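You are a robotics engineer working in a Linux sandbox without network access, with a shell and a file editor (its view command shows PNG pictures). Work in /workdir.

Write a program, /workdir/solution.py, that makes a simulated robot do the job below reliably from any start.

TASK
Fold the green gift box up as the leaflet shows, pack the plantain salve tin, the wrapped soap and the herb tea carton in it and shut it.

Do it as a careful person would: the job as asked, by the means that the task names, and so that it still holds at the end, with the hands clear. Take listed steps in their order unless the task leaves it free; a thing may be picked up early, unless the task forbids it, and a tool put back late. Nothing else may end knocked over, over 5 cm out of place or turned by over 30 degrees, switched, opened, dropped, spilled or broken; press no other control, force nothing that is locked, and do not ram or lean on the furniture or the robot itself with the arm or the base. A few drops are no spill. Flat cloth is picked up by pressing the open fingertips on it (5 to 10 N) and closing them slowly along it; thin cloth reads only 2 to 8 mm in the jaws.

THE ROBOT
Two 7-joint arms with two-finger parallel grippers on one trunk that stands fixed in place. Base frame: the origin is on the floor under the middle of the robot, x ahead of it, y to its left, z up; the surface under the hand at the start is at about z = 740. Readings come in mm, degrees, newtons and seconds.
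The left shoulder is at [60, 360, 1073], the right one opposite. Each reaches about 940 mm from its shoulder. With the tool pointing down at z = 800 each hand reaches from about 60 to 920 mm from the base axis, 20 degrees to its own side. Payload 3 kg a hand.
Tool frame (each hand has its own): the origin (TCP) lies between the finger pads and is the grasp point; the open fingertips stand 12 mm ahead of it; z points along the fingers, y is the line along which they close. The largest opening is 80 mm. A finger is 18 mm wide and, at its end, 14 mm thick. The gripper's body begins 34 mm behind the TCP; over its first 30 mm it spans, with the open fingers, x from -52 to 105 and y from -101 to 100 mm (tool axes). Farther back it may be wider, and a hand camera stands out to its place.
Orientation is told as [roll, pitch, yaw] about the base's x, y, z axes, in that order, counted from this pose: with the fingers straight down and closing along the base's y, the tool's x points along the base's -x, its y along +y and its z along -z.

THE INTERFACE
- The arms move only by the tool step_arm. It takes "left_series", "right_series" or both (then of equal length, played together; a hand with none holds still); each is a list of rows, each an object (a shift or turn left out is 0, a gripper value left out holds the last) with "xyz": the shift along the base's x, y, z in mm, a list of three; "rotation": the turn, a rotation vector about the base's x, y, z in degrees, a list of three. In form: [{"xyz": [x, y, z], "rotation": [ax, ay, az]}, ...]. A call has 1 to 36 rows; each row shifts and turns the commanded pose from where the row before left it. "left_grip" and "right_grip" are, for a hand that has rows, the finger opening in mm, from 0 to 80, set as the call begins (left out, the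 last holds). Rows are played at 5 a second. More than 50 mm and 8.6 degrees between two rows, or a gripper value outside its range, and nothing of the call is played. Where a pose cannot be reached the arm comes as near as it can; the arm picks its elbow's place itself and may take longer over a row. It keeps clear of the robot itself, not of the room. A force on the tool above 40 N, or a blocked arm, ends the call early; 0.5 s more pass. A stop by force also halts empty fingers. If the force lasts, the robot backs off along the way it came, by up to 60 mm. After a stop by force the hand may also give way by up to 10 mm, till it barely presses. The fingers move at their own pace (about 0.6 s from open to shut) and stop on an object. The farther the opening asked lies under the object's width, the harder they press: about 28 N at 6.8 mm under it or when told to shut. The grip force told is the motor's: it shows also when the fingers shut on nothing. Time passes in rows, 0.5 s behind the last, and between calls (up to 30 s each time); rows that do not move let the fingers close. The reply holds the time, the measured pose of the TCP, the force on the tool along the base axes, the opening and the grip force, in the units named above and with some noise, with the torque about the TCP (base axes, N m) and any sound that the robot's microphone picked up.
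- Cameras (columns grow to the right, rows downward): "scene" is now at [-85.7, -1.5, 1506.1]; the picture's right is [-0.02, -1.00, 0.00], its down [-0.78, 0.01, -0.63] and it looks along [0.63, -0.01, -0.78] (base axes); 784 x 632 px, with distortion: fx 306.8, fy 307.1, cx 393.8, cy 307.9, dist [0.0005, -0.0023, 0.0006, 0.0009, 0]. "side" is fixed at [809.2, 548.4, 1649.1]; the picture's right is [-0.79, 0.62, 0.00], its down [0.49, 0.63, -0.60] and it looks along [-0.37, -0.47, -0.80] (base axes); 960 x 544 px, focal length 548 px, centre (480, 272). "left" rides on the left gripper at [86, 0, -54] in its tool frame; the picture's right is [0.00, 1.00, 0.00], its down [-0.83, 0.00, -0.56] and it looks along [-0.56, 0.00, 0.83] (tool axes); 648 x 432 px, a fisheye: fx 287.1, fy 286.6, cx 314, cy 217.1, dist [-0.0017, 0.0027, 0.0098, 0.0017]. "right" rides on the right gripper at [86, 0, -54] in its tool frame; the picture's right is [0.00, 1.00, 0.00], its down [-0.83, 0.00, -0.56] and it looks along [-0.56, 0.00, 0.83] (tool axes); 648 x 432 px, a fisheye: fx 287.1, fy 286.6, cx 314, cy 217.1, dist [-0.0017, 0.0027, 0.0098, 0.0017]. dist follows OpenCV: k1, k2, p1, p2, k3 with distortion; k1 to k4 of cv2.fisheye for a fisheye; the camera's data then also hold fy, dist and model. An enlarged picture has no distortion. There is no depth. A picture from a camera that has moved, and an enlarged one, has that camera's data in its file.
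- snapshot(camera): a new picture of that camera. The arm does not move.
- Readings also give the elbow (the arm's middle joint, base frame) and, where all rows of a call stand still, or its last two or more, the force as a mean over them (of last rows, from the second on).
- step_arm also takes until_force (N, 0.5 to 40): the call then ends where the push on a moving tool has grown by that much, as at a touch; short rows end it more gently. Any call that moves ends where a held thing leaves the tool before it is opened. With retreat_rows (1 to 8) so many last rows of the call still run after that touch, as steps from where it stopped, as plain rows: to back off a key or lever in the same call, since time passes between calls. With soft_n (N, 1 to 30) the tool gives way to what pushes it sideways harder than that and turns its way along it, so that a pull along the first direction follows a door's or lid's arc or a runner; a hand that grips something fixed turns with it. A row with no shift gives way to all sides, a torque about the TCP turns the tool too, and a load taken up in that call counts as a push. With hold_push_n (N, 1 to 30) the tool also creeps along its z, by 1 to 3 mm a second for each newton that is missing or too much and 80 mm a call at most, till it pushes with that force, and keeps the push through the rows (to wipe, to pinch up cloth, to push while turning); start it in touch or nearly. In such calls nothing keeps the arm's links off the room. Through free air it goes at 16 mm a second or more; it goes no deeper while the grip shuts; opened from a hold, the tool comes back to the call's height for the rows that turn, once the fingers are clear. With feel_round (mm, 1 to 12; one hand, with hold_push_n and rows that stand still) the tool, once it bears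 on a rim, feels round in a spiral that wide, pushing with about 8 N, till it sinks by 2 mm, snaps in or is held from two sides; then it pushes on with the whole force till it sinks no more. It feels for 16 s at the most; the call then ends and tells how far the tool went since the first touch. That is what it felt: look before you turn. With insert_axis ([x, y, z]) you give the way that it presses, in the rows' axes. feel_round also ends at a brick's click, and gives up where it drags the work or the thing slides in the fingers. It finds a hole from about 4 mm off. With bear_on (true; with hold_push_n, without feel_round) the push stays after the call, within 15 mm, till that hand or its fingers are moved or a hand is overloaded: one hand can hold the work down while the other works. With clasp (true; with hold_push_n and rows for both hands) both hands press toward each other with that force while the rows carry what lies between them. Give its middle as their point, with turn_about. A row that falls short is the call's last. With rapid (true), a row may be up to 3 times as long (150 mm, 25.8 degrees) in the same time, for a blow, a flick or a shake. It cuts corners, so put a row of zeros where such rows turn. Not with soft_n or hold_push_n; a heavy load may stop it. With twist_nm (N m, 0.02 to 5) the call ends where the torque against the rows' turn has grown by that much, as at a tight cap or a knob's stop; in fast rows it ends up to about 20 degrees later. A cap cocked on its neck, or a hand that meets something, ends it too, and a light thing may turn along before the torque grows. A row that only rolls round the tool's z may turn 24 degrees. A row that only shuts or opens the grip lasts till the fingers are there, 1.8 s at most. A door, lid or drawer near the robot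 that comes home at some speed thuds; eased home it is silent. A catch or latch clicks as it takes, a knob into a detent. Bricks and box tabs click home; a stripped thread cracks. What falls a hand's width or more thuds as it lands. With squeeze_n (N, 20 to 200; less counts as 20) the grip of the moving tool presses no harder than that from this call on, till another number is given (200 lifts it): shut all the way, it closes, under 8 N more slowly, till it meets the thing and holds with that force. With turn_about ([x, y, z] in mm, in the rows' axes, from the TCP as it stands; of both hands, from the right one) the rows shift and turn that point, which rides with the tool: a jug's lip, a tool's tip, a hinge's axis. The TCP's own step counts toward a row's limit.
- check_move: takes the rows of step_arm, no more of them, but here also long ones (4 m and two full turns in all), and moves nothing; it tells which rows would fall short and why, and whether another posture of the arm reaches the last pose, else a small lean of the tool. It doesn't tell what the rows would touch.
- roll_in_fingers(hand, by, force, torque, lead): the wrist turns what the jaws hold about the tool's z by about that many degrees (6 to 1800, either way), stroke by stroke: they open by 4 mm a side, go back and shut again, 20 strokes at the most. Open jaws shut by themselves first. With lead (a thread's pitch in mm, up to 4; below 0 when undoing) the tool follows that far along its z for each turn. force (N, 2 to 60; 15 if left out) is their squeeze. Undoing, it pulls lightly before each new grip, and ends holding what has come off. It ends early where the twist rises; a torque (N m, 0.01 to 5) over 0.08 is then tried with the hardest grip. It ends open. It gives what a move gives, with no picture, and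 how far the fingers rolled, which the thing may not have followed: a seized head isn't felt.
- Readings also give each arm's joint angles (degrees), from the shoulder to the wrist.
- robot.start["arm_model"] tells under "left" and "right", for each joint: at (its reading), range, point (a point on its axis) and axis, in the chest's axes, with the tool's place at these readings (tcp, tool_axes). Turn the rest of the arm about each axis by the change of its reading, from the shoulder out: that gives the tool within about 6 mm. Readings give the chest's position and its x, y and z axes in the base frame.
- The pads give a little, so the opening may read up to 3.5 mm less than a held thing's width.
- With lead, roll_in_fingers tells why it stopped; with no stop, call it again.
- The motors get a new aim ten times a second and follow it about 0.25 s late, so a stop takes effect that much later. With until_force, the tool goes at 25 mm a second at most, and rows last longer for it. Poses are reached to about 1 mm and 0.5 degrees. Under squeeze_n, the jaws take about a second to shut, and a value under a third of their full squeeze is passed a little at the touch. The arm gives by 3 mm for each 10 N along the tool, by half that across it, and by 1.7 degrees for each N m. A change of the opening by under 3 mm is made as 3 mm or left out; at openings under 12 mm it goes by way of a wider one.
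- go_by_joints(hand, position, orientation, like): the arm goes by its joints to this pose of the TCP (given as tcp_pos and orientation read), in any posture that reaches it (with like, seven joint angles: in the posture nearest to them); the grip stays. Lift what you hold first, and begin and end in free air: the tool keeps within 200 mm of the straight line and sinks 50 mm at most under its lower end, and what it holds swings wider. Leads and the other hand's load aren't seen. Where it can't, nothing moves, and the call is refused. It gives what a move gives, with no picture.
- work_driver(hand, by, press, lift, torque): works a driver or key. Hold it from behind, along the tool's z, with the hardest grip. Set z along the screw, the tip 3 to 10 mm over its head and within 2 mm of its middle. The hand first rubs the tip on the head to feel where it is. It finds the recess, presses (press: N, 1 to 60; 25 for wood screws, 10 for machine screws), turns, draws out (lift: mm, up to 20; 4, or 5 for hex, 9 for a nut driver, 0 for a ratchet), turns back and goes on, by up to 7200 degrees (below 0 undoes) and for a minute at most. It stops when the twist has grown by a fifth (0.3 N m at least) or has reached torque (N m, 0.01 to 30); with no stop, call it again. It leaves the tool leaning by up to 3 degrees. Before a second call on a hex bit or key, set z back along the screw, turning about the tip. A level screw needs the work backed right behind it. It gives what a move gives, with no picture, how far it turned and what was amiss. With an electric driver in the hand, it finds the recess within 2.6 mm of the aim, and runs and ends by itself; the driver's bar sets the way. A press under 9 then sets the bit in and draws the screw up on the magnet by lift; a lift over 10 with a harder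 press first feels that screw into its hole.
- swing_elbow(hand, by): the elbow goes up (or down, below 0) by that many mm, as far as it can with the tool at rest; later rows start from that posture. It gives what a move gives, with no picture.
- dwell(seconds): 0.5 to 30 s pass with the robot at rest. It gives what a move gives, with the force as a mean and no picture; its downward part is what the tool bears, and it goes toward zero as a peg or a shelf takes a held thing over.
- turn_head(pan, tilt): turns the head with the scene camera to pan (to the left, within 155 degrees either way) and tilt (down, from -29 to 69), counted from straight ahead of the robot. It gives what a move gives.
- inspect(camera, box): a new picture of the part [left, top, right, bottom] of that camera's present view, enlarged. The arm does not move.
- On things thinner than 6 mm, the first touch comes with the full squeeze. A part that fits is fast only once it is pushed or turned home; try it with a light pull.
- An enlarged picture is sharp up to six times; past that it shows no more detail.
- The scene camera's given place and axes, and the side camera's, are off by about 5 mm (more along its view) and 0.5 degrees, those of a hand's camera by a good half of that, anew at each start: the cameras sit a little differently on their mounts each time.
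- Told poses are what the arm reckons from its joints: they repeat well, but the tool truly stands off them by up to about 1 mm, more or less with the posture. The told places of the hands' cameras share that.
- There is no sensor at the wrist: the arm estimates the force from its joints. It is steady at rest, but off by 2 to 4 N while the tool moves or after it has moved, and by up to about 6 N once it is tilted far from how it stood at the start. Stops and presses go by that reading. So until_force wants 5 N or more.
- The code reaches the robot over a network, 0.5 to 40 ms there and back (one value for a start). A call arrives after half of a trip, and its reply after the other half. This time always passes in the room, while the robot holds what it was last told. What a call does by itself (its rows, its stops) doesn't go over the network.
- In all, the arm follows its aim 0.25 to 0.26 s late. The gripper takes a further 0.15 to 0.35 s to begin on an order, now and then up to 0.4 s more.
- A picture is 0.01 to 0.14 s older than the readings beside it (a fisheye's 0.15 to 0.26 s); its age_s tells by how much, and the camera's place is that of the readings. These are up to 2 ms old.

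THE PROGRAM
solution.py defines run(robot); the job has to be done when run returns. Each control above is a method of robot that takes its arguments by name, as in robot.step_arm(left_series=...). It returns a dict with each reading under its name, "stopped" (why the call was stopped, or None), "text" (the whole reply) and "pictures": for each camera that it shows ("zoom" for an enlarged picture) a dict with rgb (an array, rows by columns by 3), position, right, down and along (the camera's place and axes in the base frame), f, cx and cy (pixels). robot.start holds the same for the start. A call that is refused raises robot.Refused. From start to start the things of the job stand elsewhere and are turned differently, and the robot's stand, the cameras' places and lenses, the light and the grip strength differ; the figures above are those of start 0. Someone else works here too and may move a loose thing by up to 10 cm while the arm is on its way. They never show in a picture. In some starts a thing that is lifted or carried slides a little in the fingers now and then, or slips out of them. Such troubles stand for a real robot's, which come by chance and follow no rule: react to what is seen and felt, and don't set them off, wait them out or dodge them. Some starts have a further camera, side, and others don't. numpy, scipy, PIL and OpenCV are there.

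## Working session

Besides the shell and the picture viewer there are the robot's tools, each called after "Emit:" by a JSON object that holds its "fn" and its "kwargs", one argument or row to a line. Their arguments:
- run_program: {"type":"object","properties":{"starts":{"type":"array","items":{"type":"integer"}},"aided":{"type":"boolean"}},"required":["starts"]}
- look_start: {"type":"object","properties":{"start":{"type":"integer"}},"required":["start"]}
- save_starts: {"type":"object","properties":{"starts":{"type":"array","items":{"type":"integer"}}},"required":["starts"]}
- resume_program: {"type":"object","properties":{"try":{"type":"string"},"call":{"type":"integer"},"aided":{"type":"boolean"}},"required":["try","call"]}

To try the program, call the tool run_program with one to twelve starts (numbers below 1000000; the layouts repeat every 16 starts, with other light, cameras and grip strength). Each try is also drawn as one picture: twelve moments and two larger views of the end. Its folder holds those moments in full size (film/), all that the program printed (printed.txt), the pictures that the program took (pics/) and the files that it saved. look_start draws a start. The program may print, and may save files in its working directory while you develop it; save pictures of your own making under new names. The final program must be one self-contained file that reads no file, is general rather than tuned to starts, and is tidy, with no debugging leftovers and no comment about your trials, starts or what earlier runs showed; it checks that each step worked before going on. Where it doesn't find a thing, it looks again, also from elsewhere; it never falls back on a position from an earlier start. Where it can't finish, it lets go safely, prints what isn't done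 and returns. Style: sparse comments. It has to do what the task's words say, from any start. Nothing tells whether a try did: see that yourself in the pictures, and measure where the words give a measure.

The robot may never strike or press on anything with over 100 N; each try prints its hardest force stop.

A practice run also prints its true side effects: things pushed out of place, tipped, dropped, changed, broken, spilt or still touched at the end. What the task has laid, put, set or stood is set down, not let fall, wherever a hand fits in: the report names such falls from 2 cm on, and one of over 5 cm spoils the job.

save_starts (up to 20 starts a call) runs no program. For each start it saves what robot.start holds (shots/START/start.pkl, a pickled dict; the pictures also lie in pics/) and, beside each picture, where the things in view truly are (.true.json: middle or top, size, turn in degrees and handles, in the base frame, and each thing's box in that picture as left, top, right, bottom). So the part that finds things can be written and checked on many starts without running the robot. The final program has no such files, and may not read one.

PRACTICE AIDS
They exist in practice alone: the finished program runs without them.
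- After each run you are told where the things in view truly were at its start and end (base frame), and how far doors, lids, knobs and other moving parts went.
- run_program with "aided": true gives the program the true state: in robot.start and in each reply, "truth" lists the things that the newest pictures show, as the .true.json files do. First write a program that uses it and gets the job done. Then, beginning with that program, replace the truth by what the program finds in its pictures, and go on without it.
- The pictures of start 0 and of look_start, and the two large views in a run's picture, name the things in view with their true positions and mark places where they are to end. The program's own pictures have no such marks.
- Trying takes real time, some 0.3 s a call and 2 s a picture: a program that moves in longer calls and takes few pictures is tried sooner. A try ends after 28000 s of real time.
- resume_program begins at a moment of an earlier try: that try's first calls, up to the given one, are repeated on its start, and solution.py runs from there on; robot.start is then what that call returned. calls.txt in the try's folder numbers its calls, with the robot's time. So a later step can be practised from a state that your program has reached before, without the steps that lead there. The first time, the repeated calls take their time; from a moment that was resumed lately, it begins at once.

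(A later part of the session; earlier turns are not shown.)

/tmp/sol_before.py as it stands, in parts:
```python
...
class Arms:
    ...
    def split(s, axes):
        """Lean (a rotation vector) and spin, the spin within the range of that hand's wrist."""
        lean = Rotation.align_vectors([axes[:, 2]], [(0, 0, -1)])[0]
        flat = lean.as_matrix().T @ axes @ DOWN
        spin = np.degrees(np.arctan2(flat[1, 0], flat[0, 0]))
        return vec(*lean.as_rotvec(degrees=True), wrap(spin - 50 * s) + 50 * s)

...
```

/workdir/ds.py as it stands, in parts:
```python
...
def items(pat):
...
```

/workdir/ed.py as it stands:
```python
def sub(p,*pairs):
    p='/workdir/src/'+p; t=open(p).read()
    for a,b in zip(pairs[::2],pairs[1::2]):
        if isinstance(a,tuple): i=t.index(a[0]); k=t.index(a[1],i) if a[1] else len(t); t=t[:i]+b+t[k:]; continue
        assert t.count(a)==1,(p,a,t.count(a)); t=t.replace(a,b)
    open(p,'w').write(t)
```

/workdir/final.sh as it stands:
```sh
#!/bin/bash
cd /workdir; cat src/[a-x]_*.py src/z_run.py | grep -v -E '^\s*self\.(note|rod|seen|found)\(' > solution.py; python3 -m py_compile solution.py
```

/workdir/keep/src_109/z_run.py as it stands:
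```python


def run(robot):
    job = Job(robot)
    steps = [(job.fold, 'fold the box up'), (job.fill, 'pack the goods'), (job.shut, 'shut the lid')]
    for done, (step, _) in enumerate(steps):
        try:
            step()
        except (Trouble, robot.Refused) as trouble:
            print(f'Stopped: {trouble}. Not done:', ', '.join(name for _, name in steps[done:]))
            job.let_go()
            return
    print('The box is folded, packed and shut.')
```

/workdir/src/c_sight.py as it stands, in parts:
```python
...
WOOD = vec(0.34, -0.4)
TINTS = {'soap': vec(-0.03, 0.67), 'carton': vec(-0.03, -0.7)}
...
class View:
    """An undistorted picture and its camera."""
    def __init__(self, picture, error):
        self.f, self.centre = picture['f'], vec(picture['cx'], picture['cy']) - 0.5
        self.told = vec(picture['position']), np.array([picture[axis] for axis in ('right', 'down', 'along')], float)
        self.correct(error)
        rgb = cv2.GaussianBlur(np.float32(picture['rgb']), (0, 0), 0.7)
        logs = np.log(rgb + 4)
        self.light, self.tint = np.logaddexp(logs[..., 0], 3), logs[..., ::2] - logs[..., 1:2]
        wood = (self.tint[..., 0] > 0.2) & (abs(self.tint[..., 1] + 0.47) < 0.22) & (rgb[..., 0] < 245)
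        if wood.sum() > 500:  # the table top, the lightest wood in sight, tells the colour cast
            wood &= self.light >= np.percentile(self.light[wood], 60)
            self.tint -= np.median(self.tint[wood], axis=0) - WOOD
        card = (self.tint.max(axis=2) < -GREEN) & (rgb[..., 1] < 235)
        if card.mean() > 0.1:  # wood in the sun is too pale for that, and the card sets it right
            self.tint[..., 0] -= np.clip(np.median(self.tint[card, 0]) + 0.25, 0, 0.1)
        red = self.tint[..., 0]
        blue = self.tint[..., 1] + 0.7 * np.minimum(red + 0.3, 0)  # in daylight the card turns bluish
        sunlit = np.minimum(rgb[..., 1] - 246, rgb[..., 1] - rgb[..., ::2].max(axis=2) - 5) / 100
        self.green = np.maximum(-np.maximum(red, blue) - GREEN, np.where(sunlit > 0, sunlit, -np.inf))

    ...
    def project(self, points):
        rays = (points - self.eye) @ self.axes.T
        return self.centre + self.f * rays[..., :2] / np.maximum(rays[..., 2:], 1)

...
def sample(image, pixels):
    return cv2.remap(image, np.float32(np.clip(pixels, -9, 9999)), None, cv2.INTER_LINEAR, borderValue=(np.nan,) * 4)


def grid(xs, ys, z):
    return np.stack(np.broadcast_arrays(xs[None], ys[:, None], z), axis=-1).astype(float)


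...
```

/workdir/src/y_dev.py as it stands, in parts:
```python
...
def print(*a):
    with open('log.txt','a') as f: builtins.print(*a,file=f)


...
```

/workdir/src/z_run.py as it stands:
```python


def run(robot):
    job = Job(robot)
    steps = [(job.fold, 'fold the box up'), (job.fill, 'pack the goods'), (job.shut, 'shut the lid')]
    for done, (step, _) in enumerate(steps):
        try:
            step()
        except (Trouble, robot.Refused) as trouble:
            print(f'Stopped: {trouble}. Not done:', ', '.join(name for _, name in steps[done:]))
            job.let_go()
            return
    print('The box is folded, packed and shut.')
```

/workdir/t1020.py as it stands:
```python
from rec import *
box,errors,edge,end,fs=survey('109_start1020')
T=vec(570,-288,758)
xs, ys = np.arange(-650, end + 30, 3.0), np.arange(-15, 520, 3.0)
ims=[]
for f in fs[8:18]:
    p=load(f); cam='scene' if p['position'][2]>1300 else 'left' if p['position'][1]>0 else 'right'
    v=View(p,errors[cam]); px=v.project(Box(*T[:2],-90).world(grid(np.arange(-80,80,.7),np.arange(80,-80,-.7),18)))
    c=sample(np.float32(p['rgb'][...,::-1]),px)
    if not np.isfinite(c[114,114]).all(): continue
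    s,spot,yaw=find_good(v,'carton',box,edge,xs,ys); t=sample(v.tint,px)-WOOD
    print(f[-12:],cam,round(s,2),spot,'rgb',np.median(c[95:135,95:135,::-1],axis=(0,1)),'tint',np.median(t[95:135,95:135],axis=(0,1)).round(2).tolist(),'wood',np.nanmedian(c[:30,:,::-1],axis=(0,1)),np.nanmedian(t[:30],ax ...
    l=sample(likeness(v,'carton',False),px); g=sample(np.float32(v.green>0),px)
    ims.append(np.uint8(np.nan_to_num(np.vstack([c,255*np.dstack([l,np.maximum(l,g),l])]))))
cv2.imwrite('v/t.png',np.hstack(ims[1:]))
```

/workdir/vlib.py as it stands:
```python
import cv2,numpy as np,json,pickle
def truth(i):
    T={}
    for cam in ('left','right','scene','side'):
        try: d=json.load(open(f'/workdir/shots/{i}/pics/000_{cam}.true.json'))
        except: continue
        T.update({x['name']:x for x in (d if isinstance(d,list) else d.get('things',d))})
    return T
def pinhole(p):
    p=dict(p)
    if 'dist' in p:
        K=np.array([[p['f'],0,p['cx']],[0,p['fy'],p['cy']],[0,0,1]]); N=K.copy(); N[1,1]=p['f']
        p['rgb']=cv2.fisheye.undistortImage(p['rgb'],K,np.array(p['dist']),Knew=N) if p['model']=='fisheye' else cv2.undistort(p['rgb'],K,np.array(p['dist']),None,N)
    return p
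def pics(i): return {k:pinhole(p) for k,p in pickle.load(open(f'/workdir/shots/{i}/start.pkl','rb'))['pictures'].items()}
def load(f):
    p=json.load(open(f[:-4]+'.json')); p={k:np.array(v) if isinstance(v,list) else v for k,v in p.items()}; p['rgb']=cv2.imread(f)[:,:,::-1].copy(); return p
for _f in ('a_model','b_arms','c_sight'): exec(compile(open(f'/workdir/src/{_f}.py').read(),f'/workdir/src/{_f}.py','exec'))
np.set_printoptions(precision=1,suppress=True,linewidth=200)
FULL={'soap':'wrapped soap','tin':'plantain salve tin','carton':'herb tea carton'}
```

View /workdir/v/t.png

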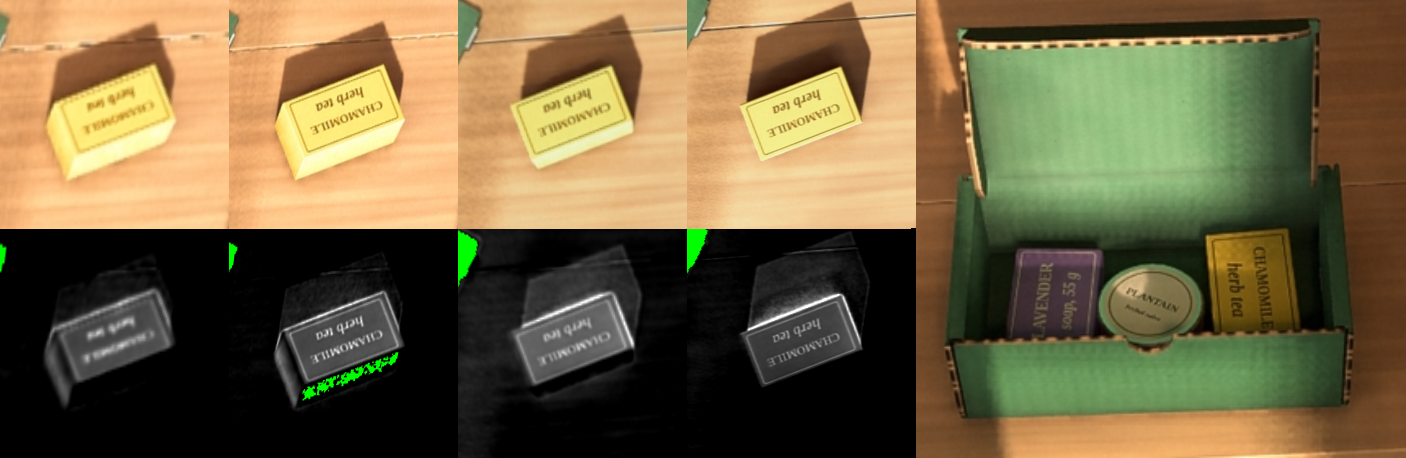

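```bash
cd /workdir && cat > t1020b.py <<'E'
from vlib import *
import glob
from multiprocessing import Pool
cv2.setNumThreads(1)
def stats(p,c):
    v=View(p,np.zeros(6)); rgb=cv2.GaussianBlur(np.float32(p['rgb']),(0,0),.7); y=rgb[...,1]-rgb[...,2]
    P=grid(np.arange(380,850,3.),np.arange(-520,600,3.),749); s=sample(y,v.project(P)); d=np.linalg.norm(P[...,:2]-c,axis=2)
    s=np.nan_to_num(s); m=cv2.medianBlur(np.uint8(np.clip(s,0,255)),9)
    return int(m[d>75].max()),int(m[d<20].max())
def go(a):
    if isinstance(a,int): P=[p for k,p in pics(a).items() if k!='side']; i=a
    else:
        fs=sorted(glob.glob(f'{a}/pics/*_zoom.png'),key=lambda f:int(f.split('/')[-1].split('_')[0])); P=[load(f) for f in fs[:18 if a[5:] in ('103_start131','109_start1020') else 9]]; i=int(a.split('start')[1])
    c=np.array(truth(i%16)[FULL['carton']]['centre'][:2]); S=np.array([stats(p,c) for p in P])
    return int(S[:,0].max()),int(S[:,0].argmax()),int(S[:,1].max()),str(a)[-9:]
if __name__=='__main__':
    with Pool(2) as p: R=p.map(go,list(range(1000,1100))+[r for k in ('086','095','101','102','103','109') for r in glob.glob(f'runs/{k}_*')])
    print(sorted(R)[::-1][:14]); print([r for r in R if '1020' in r[3]])
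E
OMP_NUM_THREADS=1 python3 t1020b.py
```

```text
[(87, 8, 141, '1_start99'), (77, 5, 86, '_start113'), (77, 2, 93, 'start1065'), (76, 0, 83, '1045'), (75, 0, 89, 'start1032'), (74, 6, 72, '5_start88'), (74, 5, 92, '_start104'), (74, 5, 91, '_start104'), (74, 2, 105, '1044'), (74, 0, 123, '_start125'), (73, 2, 59, '1087'), (72, 5, 56, '5_start95'), (72, 4, 132, '5_start85'), (71, 5, 96, 'start1052')]
[(66, 2, 120, '1020'), (68, 13, 115, 'start1020')]
```

```bash
cd /workdir && cat > e1.py <<'E'
from ed import sub
sub('c_sight.py','''        red = self.tint[..., 0]
''','''        bleached = rgb[..., :2].min(axis=2) > np.maximum(190, rgb[..., 2] + 88)  # yellow in the sun
        self.tint[bleached] = WOOD + TINTS['carton']
        red = self.tint[..., 0]
''')
E
python3 e1.py && ./final.sh && python3 t1020.py | cut -c1-52; python3 - <<'E'
import cv2,glob,numpy as np,json
fs=sorted(glob.glob('/workdir/runs/109_start1065/pics/*_zoom.png'),key=lambda f:int(f.split('/')[-1].split('_')[0]))
F=[json.load(open(f[:-4]+'.json'))['f'] for f in fs]
hi=[f for f,x in zip(fs[-45:],F[-45:]) if x>1900]
print([f[-12:-9] for f in hi])
T=[cv2.imread(f)[180:460,300:640] for f in (hi[3],hi[5],hi[-1])]+[cv2.resize(cv2.imread(f)[290:470,340:560],(340,280)) for f in (fs[-5],)]
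cv2.imwrite('/workdir/v/t.png',np.hstack(T))
E
```

```text
021_zoom.png scene 0.7 [ 577.3 -287.2  740. ] rgb [2
022_zoom.png scene 0.69 [ 577.5 -287.2  740. ] rgb [
025_zoom.png scene 0.68 [ 576.1 -287.3  740. ] rgb [
037_zoom.png right 0.65 [ 581.2 -284.2  740. ] rgb [
042_zoom.png right 0.79 [ 572.2 -287.2  740. ] rgb [
['367', '391', '392', '393', '417', '418', '419', '438', '439', '440', '464', '488', '492']
```

View /workdir/v/t.png

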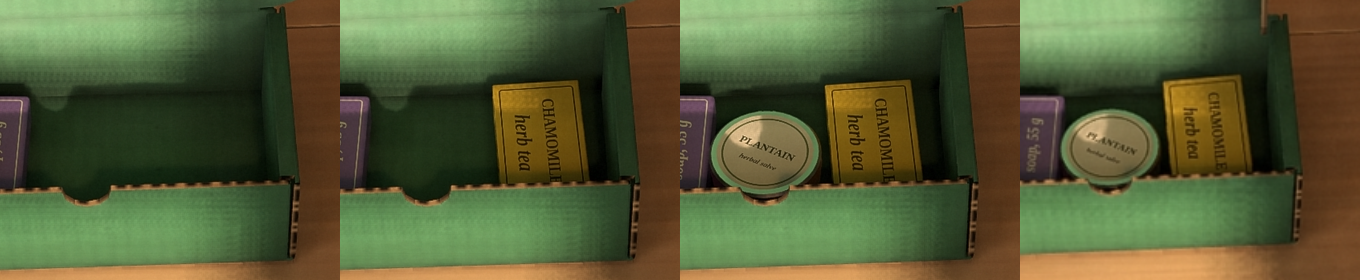

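```bash
cd /workdir && ./final.sh && wc -l solution.py && diff keep/final_109.py solution.py; python3 -c "import ast;ast.parse(open('solution.py').read())"; cat m102.py
```

```text
1416 solution.py
334a335,336
>         bleached = rgb[..., :2].min(axis=2) > np.maximum(190, rgb[..., 2] + 88)  # yellow in the sun
>         self.tint[bleached] = WOOD + TINTS['carton']
import cv2,numpy as np,glob,sys
T=[]
for r in sorted(glob.glob(f'runs/{sys.argv[1]}_*')):
    fs=sorted(glob.glob(f'{r}/pics/*_zoom.png'),key=lambda f:int(f.split('/')[-1].split('_')[0]))
    a,b=cv2.imread(fs[-2]),cv2.imread(fs[-1])
    a=cv2.resize(a[240:510,230:590],(280,210)); h,w=b.shape[:2]; b=cv2.resize(b,(280,210))
    cv2.putText(a,r[-3:],(4,18),0,.6,(255,255,255),2); T.append(np.hstack([a,b]))
while len(T)%3: T.append(0*T[0])
cv2.imwrite('v/ends.png',np.vstack([np.hstack(T[i:i+3]) for i in range(0,len(T),3)]))
```

Emit:
{"fn": "run_program", "kwargs": {
  "starts": [1020,1095,1073,1079,134,135,136,137,138,139,140,141]
}}

```text
start 1020: the program ran to its end; ended at 1029 s after 576 calls; force stops 1, the hardest at 40 N; side effects: none; picture: runs/110_start1020/film.png
truly, at the start (base frame, mm): green gift box middle [707.0, -9.0, 741.0], turned 63.0 degrees; plantain salve tin middle [510.0, 262.0, 749.0], turned -156.0 degrees; green gift box inside top [703.0, -7.0, 743.0], turned 63.0 degrees; wrapped soap middle [648.0, 229.0, 749.0], turned -41.0 degrees; herb tea carton middle [570.0, -288.0, 749.0], turned 111.0 degrees; green gift box right lid wing middle [611.0, 156.0, 741.0], turned to 0.0 degrees (shut 90.0, open 0.0); green gift box left inner wall middle [622.0, -174.0, 741.0], turned to 0.0 degrees (shut 90.0, open 0.0); green gift box left wall top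 middle [636.0, -146.0, 741.0], turned to 0.0 degrees (shut 90.0, open 0.0); green gift box right back ear middle [688.0, 128.0, 741.0], turned to 0.0 degrees (shut 90.0, open 0.0); green gift box left outer wall middle [651.0, -117.0, 741.0], turned to -0.0 degrees (shut 90.0, open 0.0); green gift box left front ear middle [726.0, -146.0, 741.0], turned to -0.0 degrees (shut 90.0, open 0.0); green gift box tuck flap middle [497.0, 99.0, 741.0], turned to -0.0 degrees (shut 90.0, open 0.0); green gift box lid middle [564.0, 65.0, 741.0], turned to -0.0 degrees (shut 90.0, open 0.0); green gift box left back ear middle [584.0, -73.0, 741.0], turned to 0.0 degrees (shut 90.0, open 0.0); green gift box back wall middle [634.0, 28.0, 741.0], turned to -0.0 degrees (shut 90.0, open 0.0); green gift box right wall top middle [777.0, 128.0, 741.0], turned to 0.0 degrees (shut 90.0, open 0.0)
truly, at the end (base frame, mm): green gift box middle [512.0, 1.0, 742.0], turned -86.0 degrees; plantain salve tin middle [510.0, 1.0, 752.0], turned -156.0 degrees; green gift box inside top [516.0, 1.0, 743.0], turned -86.0 degrees; wrapped soap middle [512.0, 50.0, 752.0], turned 1.0 degrees; herb tea carton middle [518.0, -48.0, 753.0], turned 7.0 degrees; green gift box left wall top middle [505.0, 91.0, 798.0], turned to 94.9 degrees (shut 90.0, open 0.0); green gift box right wall top middle [518.0, -89.0, 798.0], turned to 94.8 degrees (shut 90.0, open 0.0); green gift box left outer wall middle [505.0, 94.0, 770.0], turned to 89.5 degrees (shut 90.0, open 0.0); green gift box right front ear middle [488.0, -91.0, 769.0], turned to 89.4 degrees (shut 90.0, open 0.0); green gift box right outer wall middle [518.0, -92.0, 770.0], turned to 89.5 degrees (shut 90.0, open 0.0); green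 gift box left front ear middle [476.0, 89.0, 769.0], turned to 89.4 degrees (shut 90.0, open 0.0); green gift box left back ear middle [534.0, 93.0, 768.0], turned to 89.5 degrees (shut 90.0, open 0.0); green gift box left inner wall middle [506.0, 87.0, 770.0], turned to 84.8 degrees (shut 90.0, open 0.0); green gift box right inner wall middle [518.0, -85.0, 770.0], turned to 84.5 degrees (shut 90.0, open 0.0); green gift box left lid wing middle [507.0, 80.0, 776.0], turned to 96.9 degrees (shut 90.0, open 0.0); green gift box right lid wing middle [518.0, -79.0, 776.0], turned to 94.1 degrees (shut 90.0, open 0.0)
truly, parts that move: green gift box right lid wing turns from 90 (shut) to 0 (open) degrees: 0 at the start, 0 to 158.1 on the way, 94.1 at the end; green gift box left inner wall turns from 90 (shut) to 0 (open) degrees: 0 at the start, 0 to 106.4 on the way, 84.8 at the end; green gift box left wall top turns from 90 (shut) to 0 (open) degrees: 0 at the start, -0.1 to 99.5 on the way, 94.9 at the end; green gift box right back ear turns from 90 (shut) to 0 (open) degrees: 0 at the start, -23.1 to 134.5 on the way, 89.4 at the end; green gift box left outer wall turns from 90 (shut) to 0 (open) degrees: -0 at the start, -0.7 to 90.4 on the way, 89.5 at the end; green gift box left front ear turns from 90 (shut) to 0 (open) degrees: -0 at the start, -13.5 to 133.8 on the way, 89.4 at the end; green gift box tuck flap turns from 90 (shut) to 0 (open) degrees: -0 at the start, -0 to 111.9 on the way, 88.3 at the end; green gift box lid turns from 90 (shut) to 0 (open) degrees: -0 at the start, -0 to 91.3 on the way, 91.3 at the end
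The box is folded, packed and shut.

start 1095: the program ran to its end; ended at 1062 s after 582 calls; force stops 0; side effects: none; picture: runs/110_start1095/film.png
truly, at the start (base frame, mm): green gift box middle [684.0, -72.0, 741.0], turned 135.0 degrees; plantain salve tin middle [877.0, 261.0, 749.0], turned -72.0 degrees; green gift box inside top [681.0, -75.0, 743.0], turned 135.0 degrees; wrapped soap middle [666.0, 176.0, 749.0], turned -130.0 degrees; herb tea carton middle [653.0, -355.0, 749.0], turned -120.0 degrees; green gift box tuck flap middle [518.0, -240.0, 741.0], turned to -0.0 degrees (shut 90.0, open 0.0); green gift box lid middle [571.0, -186.0, 741.0], turned to -0.0 degrees (shut 90.0, open 0.0); green gift box left lid wing middle [644.0, -259.0, 741.0], turned to 0.0 degrees (shut 90.0, open 0.0); green gift box right lid wing middle [498.0, -114.0, 741.0], turned to 0.0 degrees (shut 90.0, open 0.0); green gift box back wall middle [627.0, -130.0, 741.0], turned to -0.0 degrees (shut 90.0, open 0.0); green gift box left back ear middle [708.0, -208.0, 741.0], turned to 0.0 degrees (shut 90.0, open 0.0); green gift box right back ear middle [548.0, -49.0, 741.0], turned to 0.0 degrees (shut 90.0, open 0.0); green gift box right inner wall middle [553.0, 58.0, 741.0], turned to 0.0 degrees (shut 90.0, open 0.0); green gift box right wall top middle [575.0, 36.0, 741.0], turned to 0.0 degrees (shut 90.0, open 0.0); green gift box right front ear middle [660.0, 64.0, 741.0], turned to -0.0 degrees (shut 90.0, open 0.0); green gift box left outer wall middle [771.0, -158.0, 741.0], turned to -0.0 degrees (shut 90.0, open 0.0)
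truly, at the end (base frame, mm): green gift box middle [518.0, -12.0, 742.0], turned -96.0 degrees; plantain salve tin middle [515.0, -12.0, 752.0], turned -73.0 degrees; green gift box inside top [522.0, -13.0, 743.0], turned -96.0 degrees; wrapped soap middle [526.0, 36.0, 752.0], turned 170.0 degrees; herb tea carton middle [512.0, -63.0, 753.0], turned 176.0 degrees; green gift box right wall top middle [508.0, -102.0, 798.0], turned to 94.2 degrees (shut 90.0, open 0.0); green gift box right outer wall middle [507.0, -105.0, 770.0], turned to 89.5 degrees (shut 90.0, open 0.0); green gift box right back ear middle [536.0, -105.0, 768.0], turned to 89.5 degrees (shut 90.0, open 0.0); green gift box right front ear middle [478.0, -98.0, 769.0], turned to 89.4 degrees (shut 90.0, open 0.0); green gift box right inner wall middle [508.0, -98.0, 770.0], turned to 85.0 degrees (shut 90.0, open 0.0); green gift box right lid wing middle [510.0, -92.0, 776.0], turned to 94.5 degrees (shut 90.0, open 0.0); green gift box left wall top middle [528.0, 77.0, 798.0], turned to 94.9 degrees (shut 90.0, open 0.0); green gift box left front ear middle [498.0, 81.0, 769.0], turned to 89.4 degrees (shut 90.0, open 0.0); green gift box left outer wall middle [528.0, 81.0, 770.0], turned to 89.6 degrees (shut 90.0, open 0.0); green gift box left inner wall middle [528.0, 74.0, 770.0], turned to 85.3 degrees (shut 90.0, open 0.0); green gift box left lid wing middle [527.0, 67.0, 776.0], turned to 96.8 degrees (shut 90.0, open 0.0)
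truly, parts that move: green gift box tuck flap turns from 90 (shut) to 0 (open) degrees: -0 at the start, -0 to 111.8 on the way, 88.3 at the end; green gift box lid turns from 90 (shut) to 0 (open) degrees: -0 at the start, -0 to 91.3 on the way, 91.3 at the end; green gift box left lid wing turns from 90 (shut) to 0 (open) degrees: 0 at the start, -0.2 to 161.7 on the way, 96.8 at the end; green gift box right lid wing turns from 90 (shut) to 0 (open) degrees: 0 at the start, 0 to 158.7 on the way, 94.5 at the end; green gift box back wall turns from 90 (shut) to 0 (open) degrees: -0 at the start, -0.1 to 148.1 on the way, 91.3 at the end; green gift box left back ear turns from 90 (shut) to 0 (open) degrees: 0 at the start, -27.8 to 137.1 on the way, 89.5 at the end; green gift box right back ear turns from 90 (shut) to 0 (open) degrees: 0 at the start, -27.8 to 136.7 on the way, 89.5 at the end; green gift box right inner wall turns from 90 (shut) to 0 (open) degrees: 0 at the start, -0.1 to 109 on the way, 85 at the end
The box is folded, packed and shut.

start 1073: the program ran to its end; ended at 1025 s after 577 calls; force stops 1, the hardest at 40 N; side effects: none; picture: runs/110_start1073/film.png
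truly, at the start (base frame, mm): green gift box middle [547.0, 6.0, 741.0], turned -105.0 degrees; plantain salve tin middle [741.0, 162.0, 749.0], turned -49.0 degrees; green gift box inside top [551.0, 4.0, 743.0], turned -105.0 degrees; wrapped soap middle [513.0, 235.0, 749.0], turned -78.0 degrees; herb tea carton middle [658.0, -290.0, 749.0], turned 67.0 degrees; green gift box right inner wall middle [498.0, -173.0, 741.0], turned to 0.0 degrees (shut 90.0, open 0.0); green gift box left inner wall middle [596.0, 184.0, 741.0], turned to 0.0 degrees (shut 90.0, open 0.0); green gift box left wall top middle [587.0, 154.0, 741.0], turned to 0.0 degrees (shut 90.0, open 0.0); green gift box left front ear middle [500.0, 135.0, 741.0], turned to -0.0 degrees (shut 90.0, open 0.0); green gift box right wall top middle [506.0, -143.0, 741.0], turned to 0.0 degrees (shut 90.0, open 0.0); green gift box left outer wall middle [579.0, 123.0, 741.0], turned to -0.0 degrees (shut 90.0, open 0.0); green gift box right outer wall middle [514.0, -112.0, 741.0], turned to -0.0 degrees (shut 90.0, open 0.0); green gift box right front ear middle [440.0, -82.0, 741.0], turned to -0.0 degrees (shut 90.0, open 0.0); green gift box right back ear middle [594.0, -124.0, 741.0], turned to 0.0 degrees (shut 90.0, open 0.0); green gift box left back ear middle [653.0, 93.0, 741.0], turned to 0.0 degrees (shut 90.0, open 0.0); green gift box front wall middle [469.0, 27.0, 741.0], turned to -0.0 degrees (shut 90.0, open 0.0)
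truly, at the end (base frame, mm): green gift box middle [444.0, -6.0, 742.0], turned -94.0 degrees; plantain salve tin middle [440.0, -7.0, 752.0], turned -49.0 degrees; green gift box inside top [448.0, -6.0, 743.0], turned -94.0 degrees; wrapped soap middle [448.0, 45.0, 752.0], turned -7.0 degrees; herb tea carton middle [444.0, -57.0, 753.0], turned -2.0 degrees; green gift box right wall top middle [438.0, -96.0, 798.0], turned to 93.7 degrees (shut 90.0, open 0.0); green gift box left wall top middle [450.0, 84.0, 798.0], turned to 94.9 degrees (shut 90.0, open 0.0); green gift box right outer wall middle [438.0, -99.0, 770.0], turned to 89.5 degrees (shut 90.0, open 0.0); green gift box right back ear middle [467.0, -98.0, 768.0], turned to 89.5 degrees (shut 90.0, open 0.0); green gift box right inner wall middle [438.0, -92.0, 770.0], turned to 85.6 degrees (shut 90.0, open 0.0); green gift box right lid wing middle [439.0, -86.0, 776.0], turned to 94.3 degrees (shut 90.0, open 0.0); green gift box left outer wall middle [450.0, 87.0, 770.0], turned to 89.5 degrees (shut 90.0, open 0.0); green gift box right front ear middle [408.0, -94.0, 769.0], turned to 89.4 degrees (shut 90.0, open 0.0); green gift box left back ear middle [479.0, 82.0, 768.0], turned to 89.5 degrees (shut 90.0, open 0.0); green gift box left front ear middle [420.0, 86.0, 769.0], turned to 89.4 degrees (shut 90.0, open 0.0); green gift box left inner wall middle [450.0, 81.0, 770.0], turned to 84.8 degrees (shut 90.0, open 0.0)
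truly, parts that move: green gift box right inner wall turns from 90 (shut) to 0 (open) degrees: 0 at the start, -0.1 to 110.5 on the way, 85.6 at the end; green gift box left inner wall turns from 90 (shut) to 0 (open) degrees: 0 at the start, 0 to 107.7 on the way, 84.8 at the end; green gift box left wall top turns from 90 (shut) to 0 (open) degrees: 0 at the start, 0 to 99.5 on the way, 94.9 at the end; green gift box left front ear turns from 90 (shut) to 0 (open) degrees: -0 at the start, -13.6 to 133.6 on the way, 89.4 at the end; green gift box right wall top turns from 90 (shut) to 0 (open) degrees: 0 at the start, -0.1 to 94.9 on the way, 93.7 at the end; green gift box left outer wall turns from 90 (shut) to 0 (open) degrees: -0 at the start, -0.8 to 90.4 on the way, 89.5 at the end; green gift box right outer wall turns from 90 (shut) to 0 (open) degrees: -0 at the start, -0 to 90.4 on the way, 89.5 at the end; green gift box right front ear turns from 90 (shut) to 0 (open) degrees: -0 at the start, -13.6 to 131.3 on the way, 89.4 at the end
set_aside: the fingers do not get down beside the soap
The box is folded, packed and shut.

start 1079: the program ran to its end; ended at 1082 s after 605 calls; force stops 2, the hardest at 40 N; side effects: none; picture: runs/110_start1079/film.png
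truly, at the start (base frame, mm): green gift box middle [684.0, -72.0, 741.0], turned 135.0 degrees; plantain salve tin middle [877.0, 261.0, 749.0], turned -72.0 degrees; green gift box inside top [681.0, -75.0, 743.0], turned 135.0 degrees; wrapped soap middle [666.0, 176.0, 749.0], turned -130.0 degrees; herb tea carton middle [653.0, -355.0, 749.0], turned -120.0 degrees; green gift box lid middle [571.0, -186.0, 741.0], turned to -0.0 degrees (shut 90.0, open 0.0); green gift box left lid wing middle [643.0, -259.0, 741.0], turned to 0.0 degrees (shut 90.0, open 0.0); green gift box tuck flap middle [518.0, -240.0, 741.0], turned to -0.0 degrees (shut 90.0, open 0.0); green gift box back wall middle [627.0, -130.0, 741.0], turned to -0.0 degrees (shut 90.0, open 0.0); green gift box left back ear middle [708.0, -208.0, 741.0], turned to 0.0 degrees (shut 90.0, open 0.0); green gift box right lid wing middle [498.0, -114.0, 741.0], turned to 0.0 degrees (shut 90.0, open 0.0); green gift box right inner wall middle [553.0, 58.0, 741.0], turned to 0.0 degrees (shut 90.0, open 0.0); green gift box right wall top middle [575.0, 36.0, 741.0], turned to 0.0 degrees (shut 90.0, open 0.0); green gift box right front ear middle [660.0, 64.0, 741.0], turned to -0.0 degrees (shut 90.0, open 0.0); green gift box right back ear middle [548.0, -49.0, 741.0], turned to 0.0 degrees (shut 90.0, open 0.0); green gift box left outer wall middle [771.0, -158.0, 741.0], turned to -0.0 degrees (shut 90.0, open 0.0)
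truly, at the end (base frame, mm): green gift box middle [518.0, -2.0, 741.0], turned -97.0 degrees; plantain salve tin middle [514.0, -1.0, 752.0], turned -72.0 degrees; green gift box inside top [522.0, -3.0, 743.0], turned -97.0 degrees; wrapped soap middle [524.0, 48.0, 752.0], turned 169.0 degrees; herb tea carton middle [512.0, -50.0, 752.0], turned 176.0 degrees; green gift box right wall top middle [507.0, -92.0, 798.0], turned to 93.8 degrees (shut 90.0, open 0.0); green gift box left wall top middle [528.0, 87.0, 798.0], turned to 94.1 degrees (shut 90.0, open 0.0); green gift box right outer wall middle [507.0, -95.0, 770.0], turned to 89.5 degrees (shut 90.0, open 0.0); green gift box left front ear middle [498.0, 91.0, 769.0], turned to 89.4 degrees (shut 90.0, open 0.0); green gift box right back ear middle [536.0, -95.0, 768.0], turned to 89.5 degrees (shut 90.0, open 0.0); green gift box right front ear middle [477.0, -88.0, 769.0], turned to 89.4 degrees (shut 90.0, open 0.0); green gift box right inner wall middle [508.0, -88.0, 770.0], turned to 85.5 degrees (shut 90.0, open 0.0); green gift box left outer wall middle [528.0, 91.0, 770.0], turned to 89.5 degrees (shut 90.0, open 0.0); green gift box right lid wing middle [509.0, -82.0, 776.0], turned to 95.1 degrees (shut 90.0, open 0.0); green gift box left inner wall middle [528.0, 84.0, 770.0], turned to 85.2 degrees (shut 90.0, open 0.0); green gift box left lid wing middle [528.0, 77.0, 776.0], turned to 95.5 degrees (shut 90.0, open 0.0)
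truly, parts that move: green gift box lid turns from 90 (shut) to 0 (open) degrees: -0 at the start, -0 to 91.3 on the way, 91.3 at the end; green gift box left lid wing turns from 90 (shut) to 0 (open) degrees: 0 at the start, 0 to 160.3 on the way, 95.5 at the end; green gift box tuck flap turns from 90 (shut) to 0 (open) degrees: -0 at the start, -0 to 109.8 on the way, 88.3 at the end; green gift box back wall turns from 90 (shut) to 0 (open) degrees: -0 at the start, -0 to 147 on the way, 91.3 at the end; green gift box left back ear turns from 90 (shut) to 0 (open) degrees: 0 at the start, -25.5 to 134.6 on the way, 89.5 at the end; green gift box right lid wing turns from 90 (shut) to 0 (open) degrees: 0 at the start, 0 to 159.8 on the way, 95.1 at the end; green gift box right inner wall turns from 90 (shut) to 0 (open) degrees: 0 at the start, -0.1 to 109.9 on the way, 85.5 at the end; green gift box right wall top turns from 90 (shut) to 0 (open) degrees: 0 at the start, -0.1 to 95.1 on the way, 93.8 at the end
set_aside: the tin is not in the fingers
The box is folded, packed and shut.

start 134: the program ran to its end; ended at 1013 s after 564 calls; force stops 0; side effects: none; picture: runs/110_start134/film.png
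truly, at the start (base frame, mm): green gift box middle [555.0, -118.0, 741.0], turned -67.0 degrees; plantain salve tin middle [521.0, 139.0, 749.0], turned -34.0 degrees; green gift box inside top [559.0, -116.0, 743.0], turned -67.0 degrees; wrapped soap middle [707.0, 159.0, 749.0], turned 163.0 degrees; herb tea carton middle [736.0, -338.0, 749.0], turned 9.0 degrees; green gift box right front ear middle [526.0, -253.0, 741.0], turned to -0.0 degrees (shut 90.0, open 0.0); green gift box right wall top middle [616.0, -259.0, 741.0], turned to 0.0 degrees (shut 90.0, open 0.0); green gift box left inner wall middle [482.0, 53.0, 741.0], turned to 0.0 degrees (shut 90.0, open 0.0); green gift box right inner wall middle [628.0, -288.0, 741.0], turned to 0.0 degrees (shut 90.0, open 0.0); green gift box right outer wall middle [603.0, -230.0, 741.0], turned to -0.0 degrees (shut 90.0, open 0.0); green gift box left back ear middle [584.0, 17.0, 741.0], turned to 0.0 degrees (shut 90.0, open 0.0); green gift box left wall top middle [495.0, 24.0, 741.0], turned to 0.0 degrees (shut 90.0, open 0.0); green gift box left lid wing middle [663.0, 40.0, 741.0], turned to 0.0 degrees (shut 90.0, open 0.0); green gift box left outer wall middle [507.0, -5.0, 741.0], turned to -0.0 degrees (shut 90.0, open 0.0); green gift box front wall middle [481.0, -149.0, 741.0], turned to -0.0 degrees (shut 90.0, open 0.0); green gift box right back ear middle [673.0, -190.0, 741.0], turned to 0.0 degrees (shut 90.0, open 0.0)
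truly, at the end (base frame, mm): green gift box middle [516.0, 2.0, 742.0], turned -89.0 degrees; plantain salve tin middle [514.0, 2.0, 752.0], turned -34.0 degrees; green gift box inside top [520.0, 3.0, 743.0], turned -89.0 degrees; wrapped soap middle [520.0, 51.0, 752.0], turned 178.0 degrees; herb tea carton middle [519.0, -48.0, 753.0], turned 4.0 degrees; green gift box left wall top middle [514.0, 93.0, 798.0], turned to 94.8 degrees (shut 90.0, open 0.0); green gift box right wall top middle [517.0, -88.0, 798.0], turned to 94.4 degrees (shut 90.0, open 0.0); green gift box left outer wall middle [514.0, 96.0, 770.0], turned to 89.5 degrees (shut 90.0, open 0.0); green gift box left front ear middle [484.0, 92.0, 769.0], turned to 89.4 degrees (shut 90.0, open 0.0); green gift box right outer wall middle [517.0, -91.0, 770.0], turned to 89.5 degrees (shut 90.0, open 0.0); green gift box right front ear middle [487.0, -88.0, 769.0], turned to 89.4 degrees (shut 90.0, open 0.0); green gift box left inner wall middle [514.0, 89.0, 770.0], turned to 84.8 degrees (shut 90.0, open 0.0); green gift box left back ear middle [543.0, 93.0, 768.0], turned to 89.5 degrees (shut 90.0, open 0.0); green gift box left lid wing middle [515.0, 83.0, 776.0], turned to 95.1 degrees (shut 90.0, open 0.0); green gift box right inner wall middle [517.0, -84.0, 770.0], turned to 84.9 degrees (shut 90.0, open 0.0); green gift box right lid wing middle [518.0, -77.0, 776.0], turned to 96.0 degrees (shut 90.0, open 0.0)
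truly, parts that move: green gift box right front ear turns from 90 (shut) to 0 (open) degrees: -0 at the start, -17.4 to 133.9 on the way, 89.4 at the end; green gift box right wall top turns from 90 (shut) to 0 (open) degrees: 0 at the start, 0 to 94.9 on the way, 94.4 at the end; green gift box left inner wall turns from 90 (shut) to 0 (open) degrees: 0 at the start, 0 to 107.2 on the way, 84.8 at the end; green gift box right inner wall turns from 90 (shut) to 0 (open) degrees: 0 at the start, 0 to 110.6 on the way, 84.9 at the end; green gift box right outer wall turns from 90 (shut) to 0 (open) degrees: -0 at the start, -0.1 to 90.4 on the way, 89.5 at the end; green gift box left back ear turns from 90 (shut) to 0 (open) degrees: 0 at the start, -25.2 to 133.1 on the way, 89.5 at the end; green gift box left wall top turns from 90 (shut) to 0 (open) degrees: 0 at the start, 0 to 99.4 on the way, 94.8 at the end; green gift box left lid wing turns from 90 (shut) to 0 (open) degrees: 0 at the start, -0.4 to 159.6 on the way, 95.1 at the end
The box is folded, packed and shut.

start 135: the program ran to its end; ended at 1046 s after 572 calls; force stops 0; side effects: none; picture: runs/110_start135/film.png
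truly, at the start (base frame, mm): green gift box middle [684.0, -72.0, 741.0], turned 135.0 degrees; plantain salve tin middle [877.0, 261.0, 749.0], turned -72.0 degrees; green gift box inside top [681.0, -75.0, 743.0], turned 135.0 degrees; wrapped soap middle [666.0, 176.0, 749.0], turned -130.0 degrees; herb tea carton middle [653.0, -355.0, 749.0], turned -120.0 degrees; green gift box left lid wing middle [644.0, -259.0, 741.0], turned to 0.0 degrees (shut 90.0, open 0.0); green gift box tuck flap middle [518.0, -240.0, 741.0], turned to -0.0 degrees (shut 90.0, open 0.0); green gift box lid middle [571.0, -186.0, 741.0], turned to -0.0 degrees (shut 90.0, open 0.0); green gift box left back ear middle [708.0, -208.0, 741.0], turned to 0.0 degrees (shut 90.0, open 0.0); green gift box back wall middle [627.0, -130.0, 741.0], turned to -0.0 degrees (shut 90.0, open 0.0); green gift box right front ear middle [660.0, 64.0, 741.0], turned to -0.0 degrees (shut 90.0, open 0.0); green gift box right inner wall middle [553.0, 58.0, 741.0], turned to 0.0 degrees (shut 90.0, open 0.0); green gift box right wall top middle [575.0, 36.0, 741.0], turned to 0.0 degrees (shut 90.0, open 0.0); green gift box right lid wing middle [498.0, -114.0, 741.0], turned to 0.0 degrees (shut 90.0, open 0.0); green gift box right outer wall middle [598.0, 14.0, 741.0], turned to -0.0 degrees (shut 90.0, open 0.0); green gift box left outer wall middle [771.0, -158.0, 741.0], turned to -0.0 degrees (shut 90.0, open 0.0)
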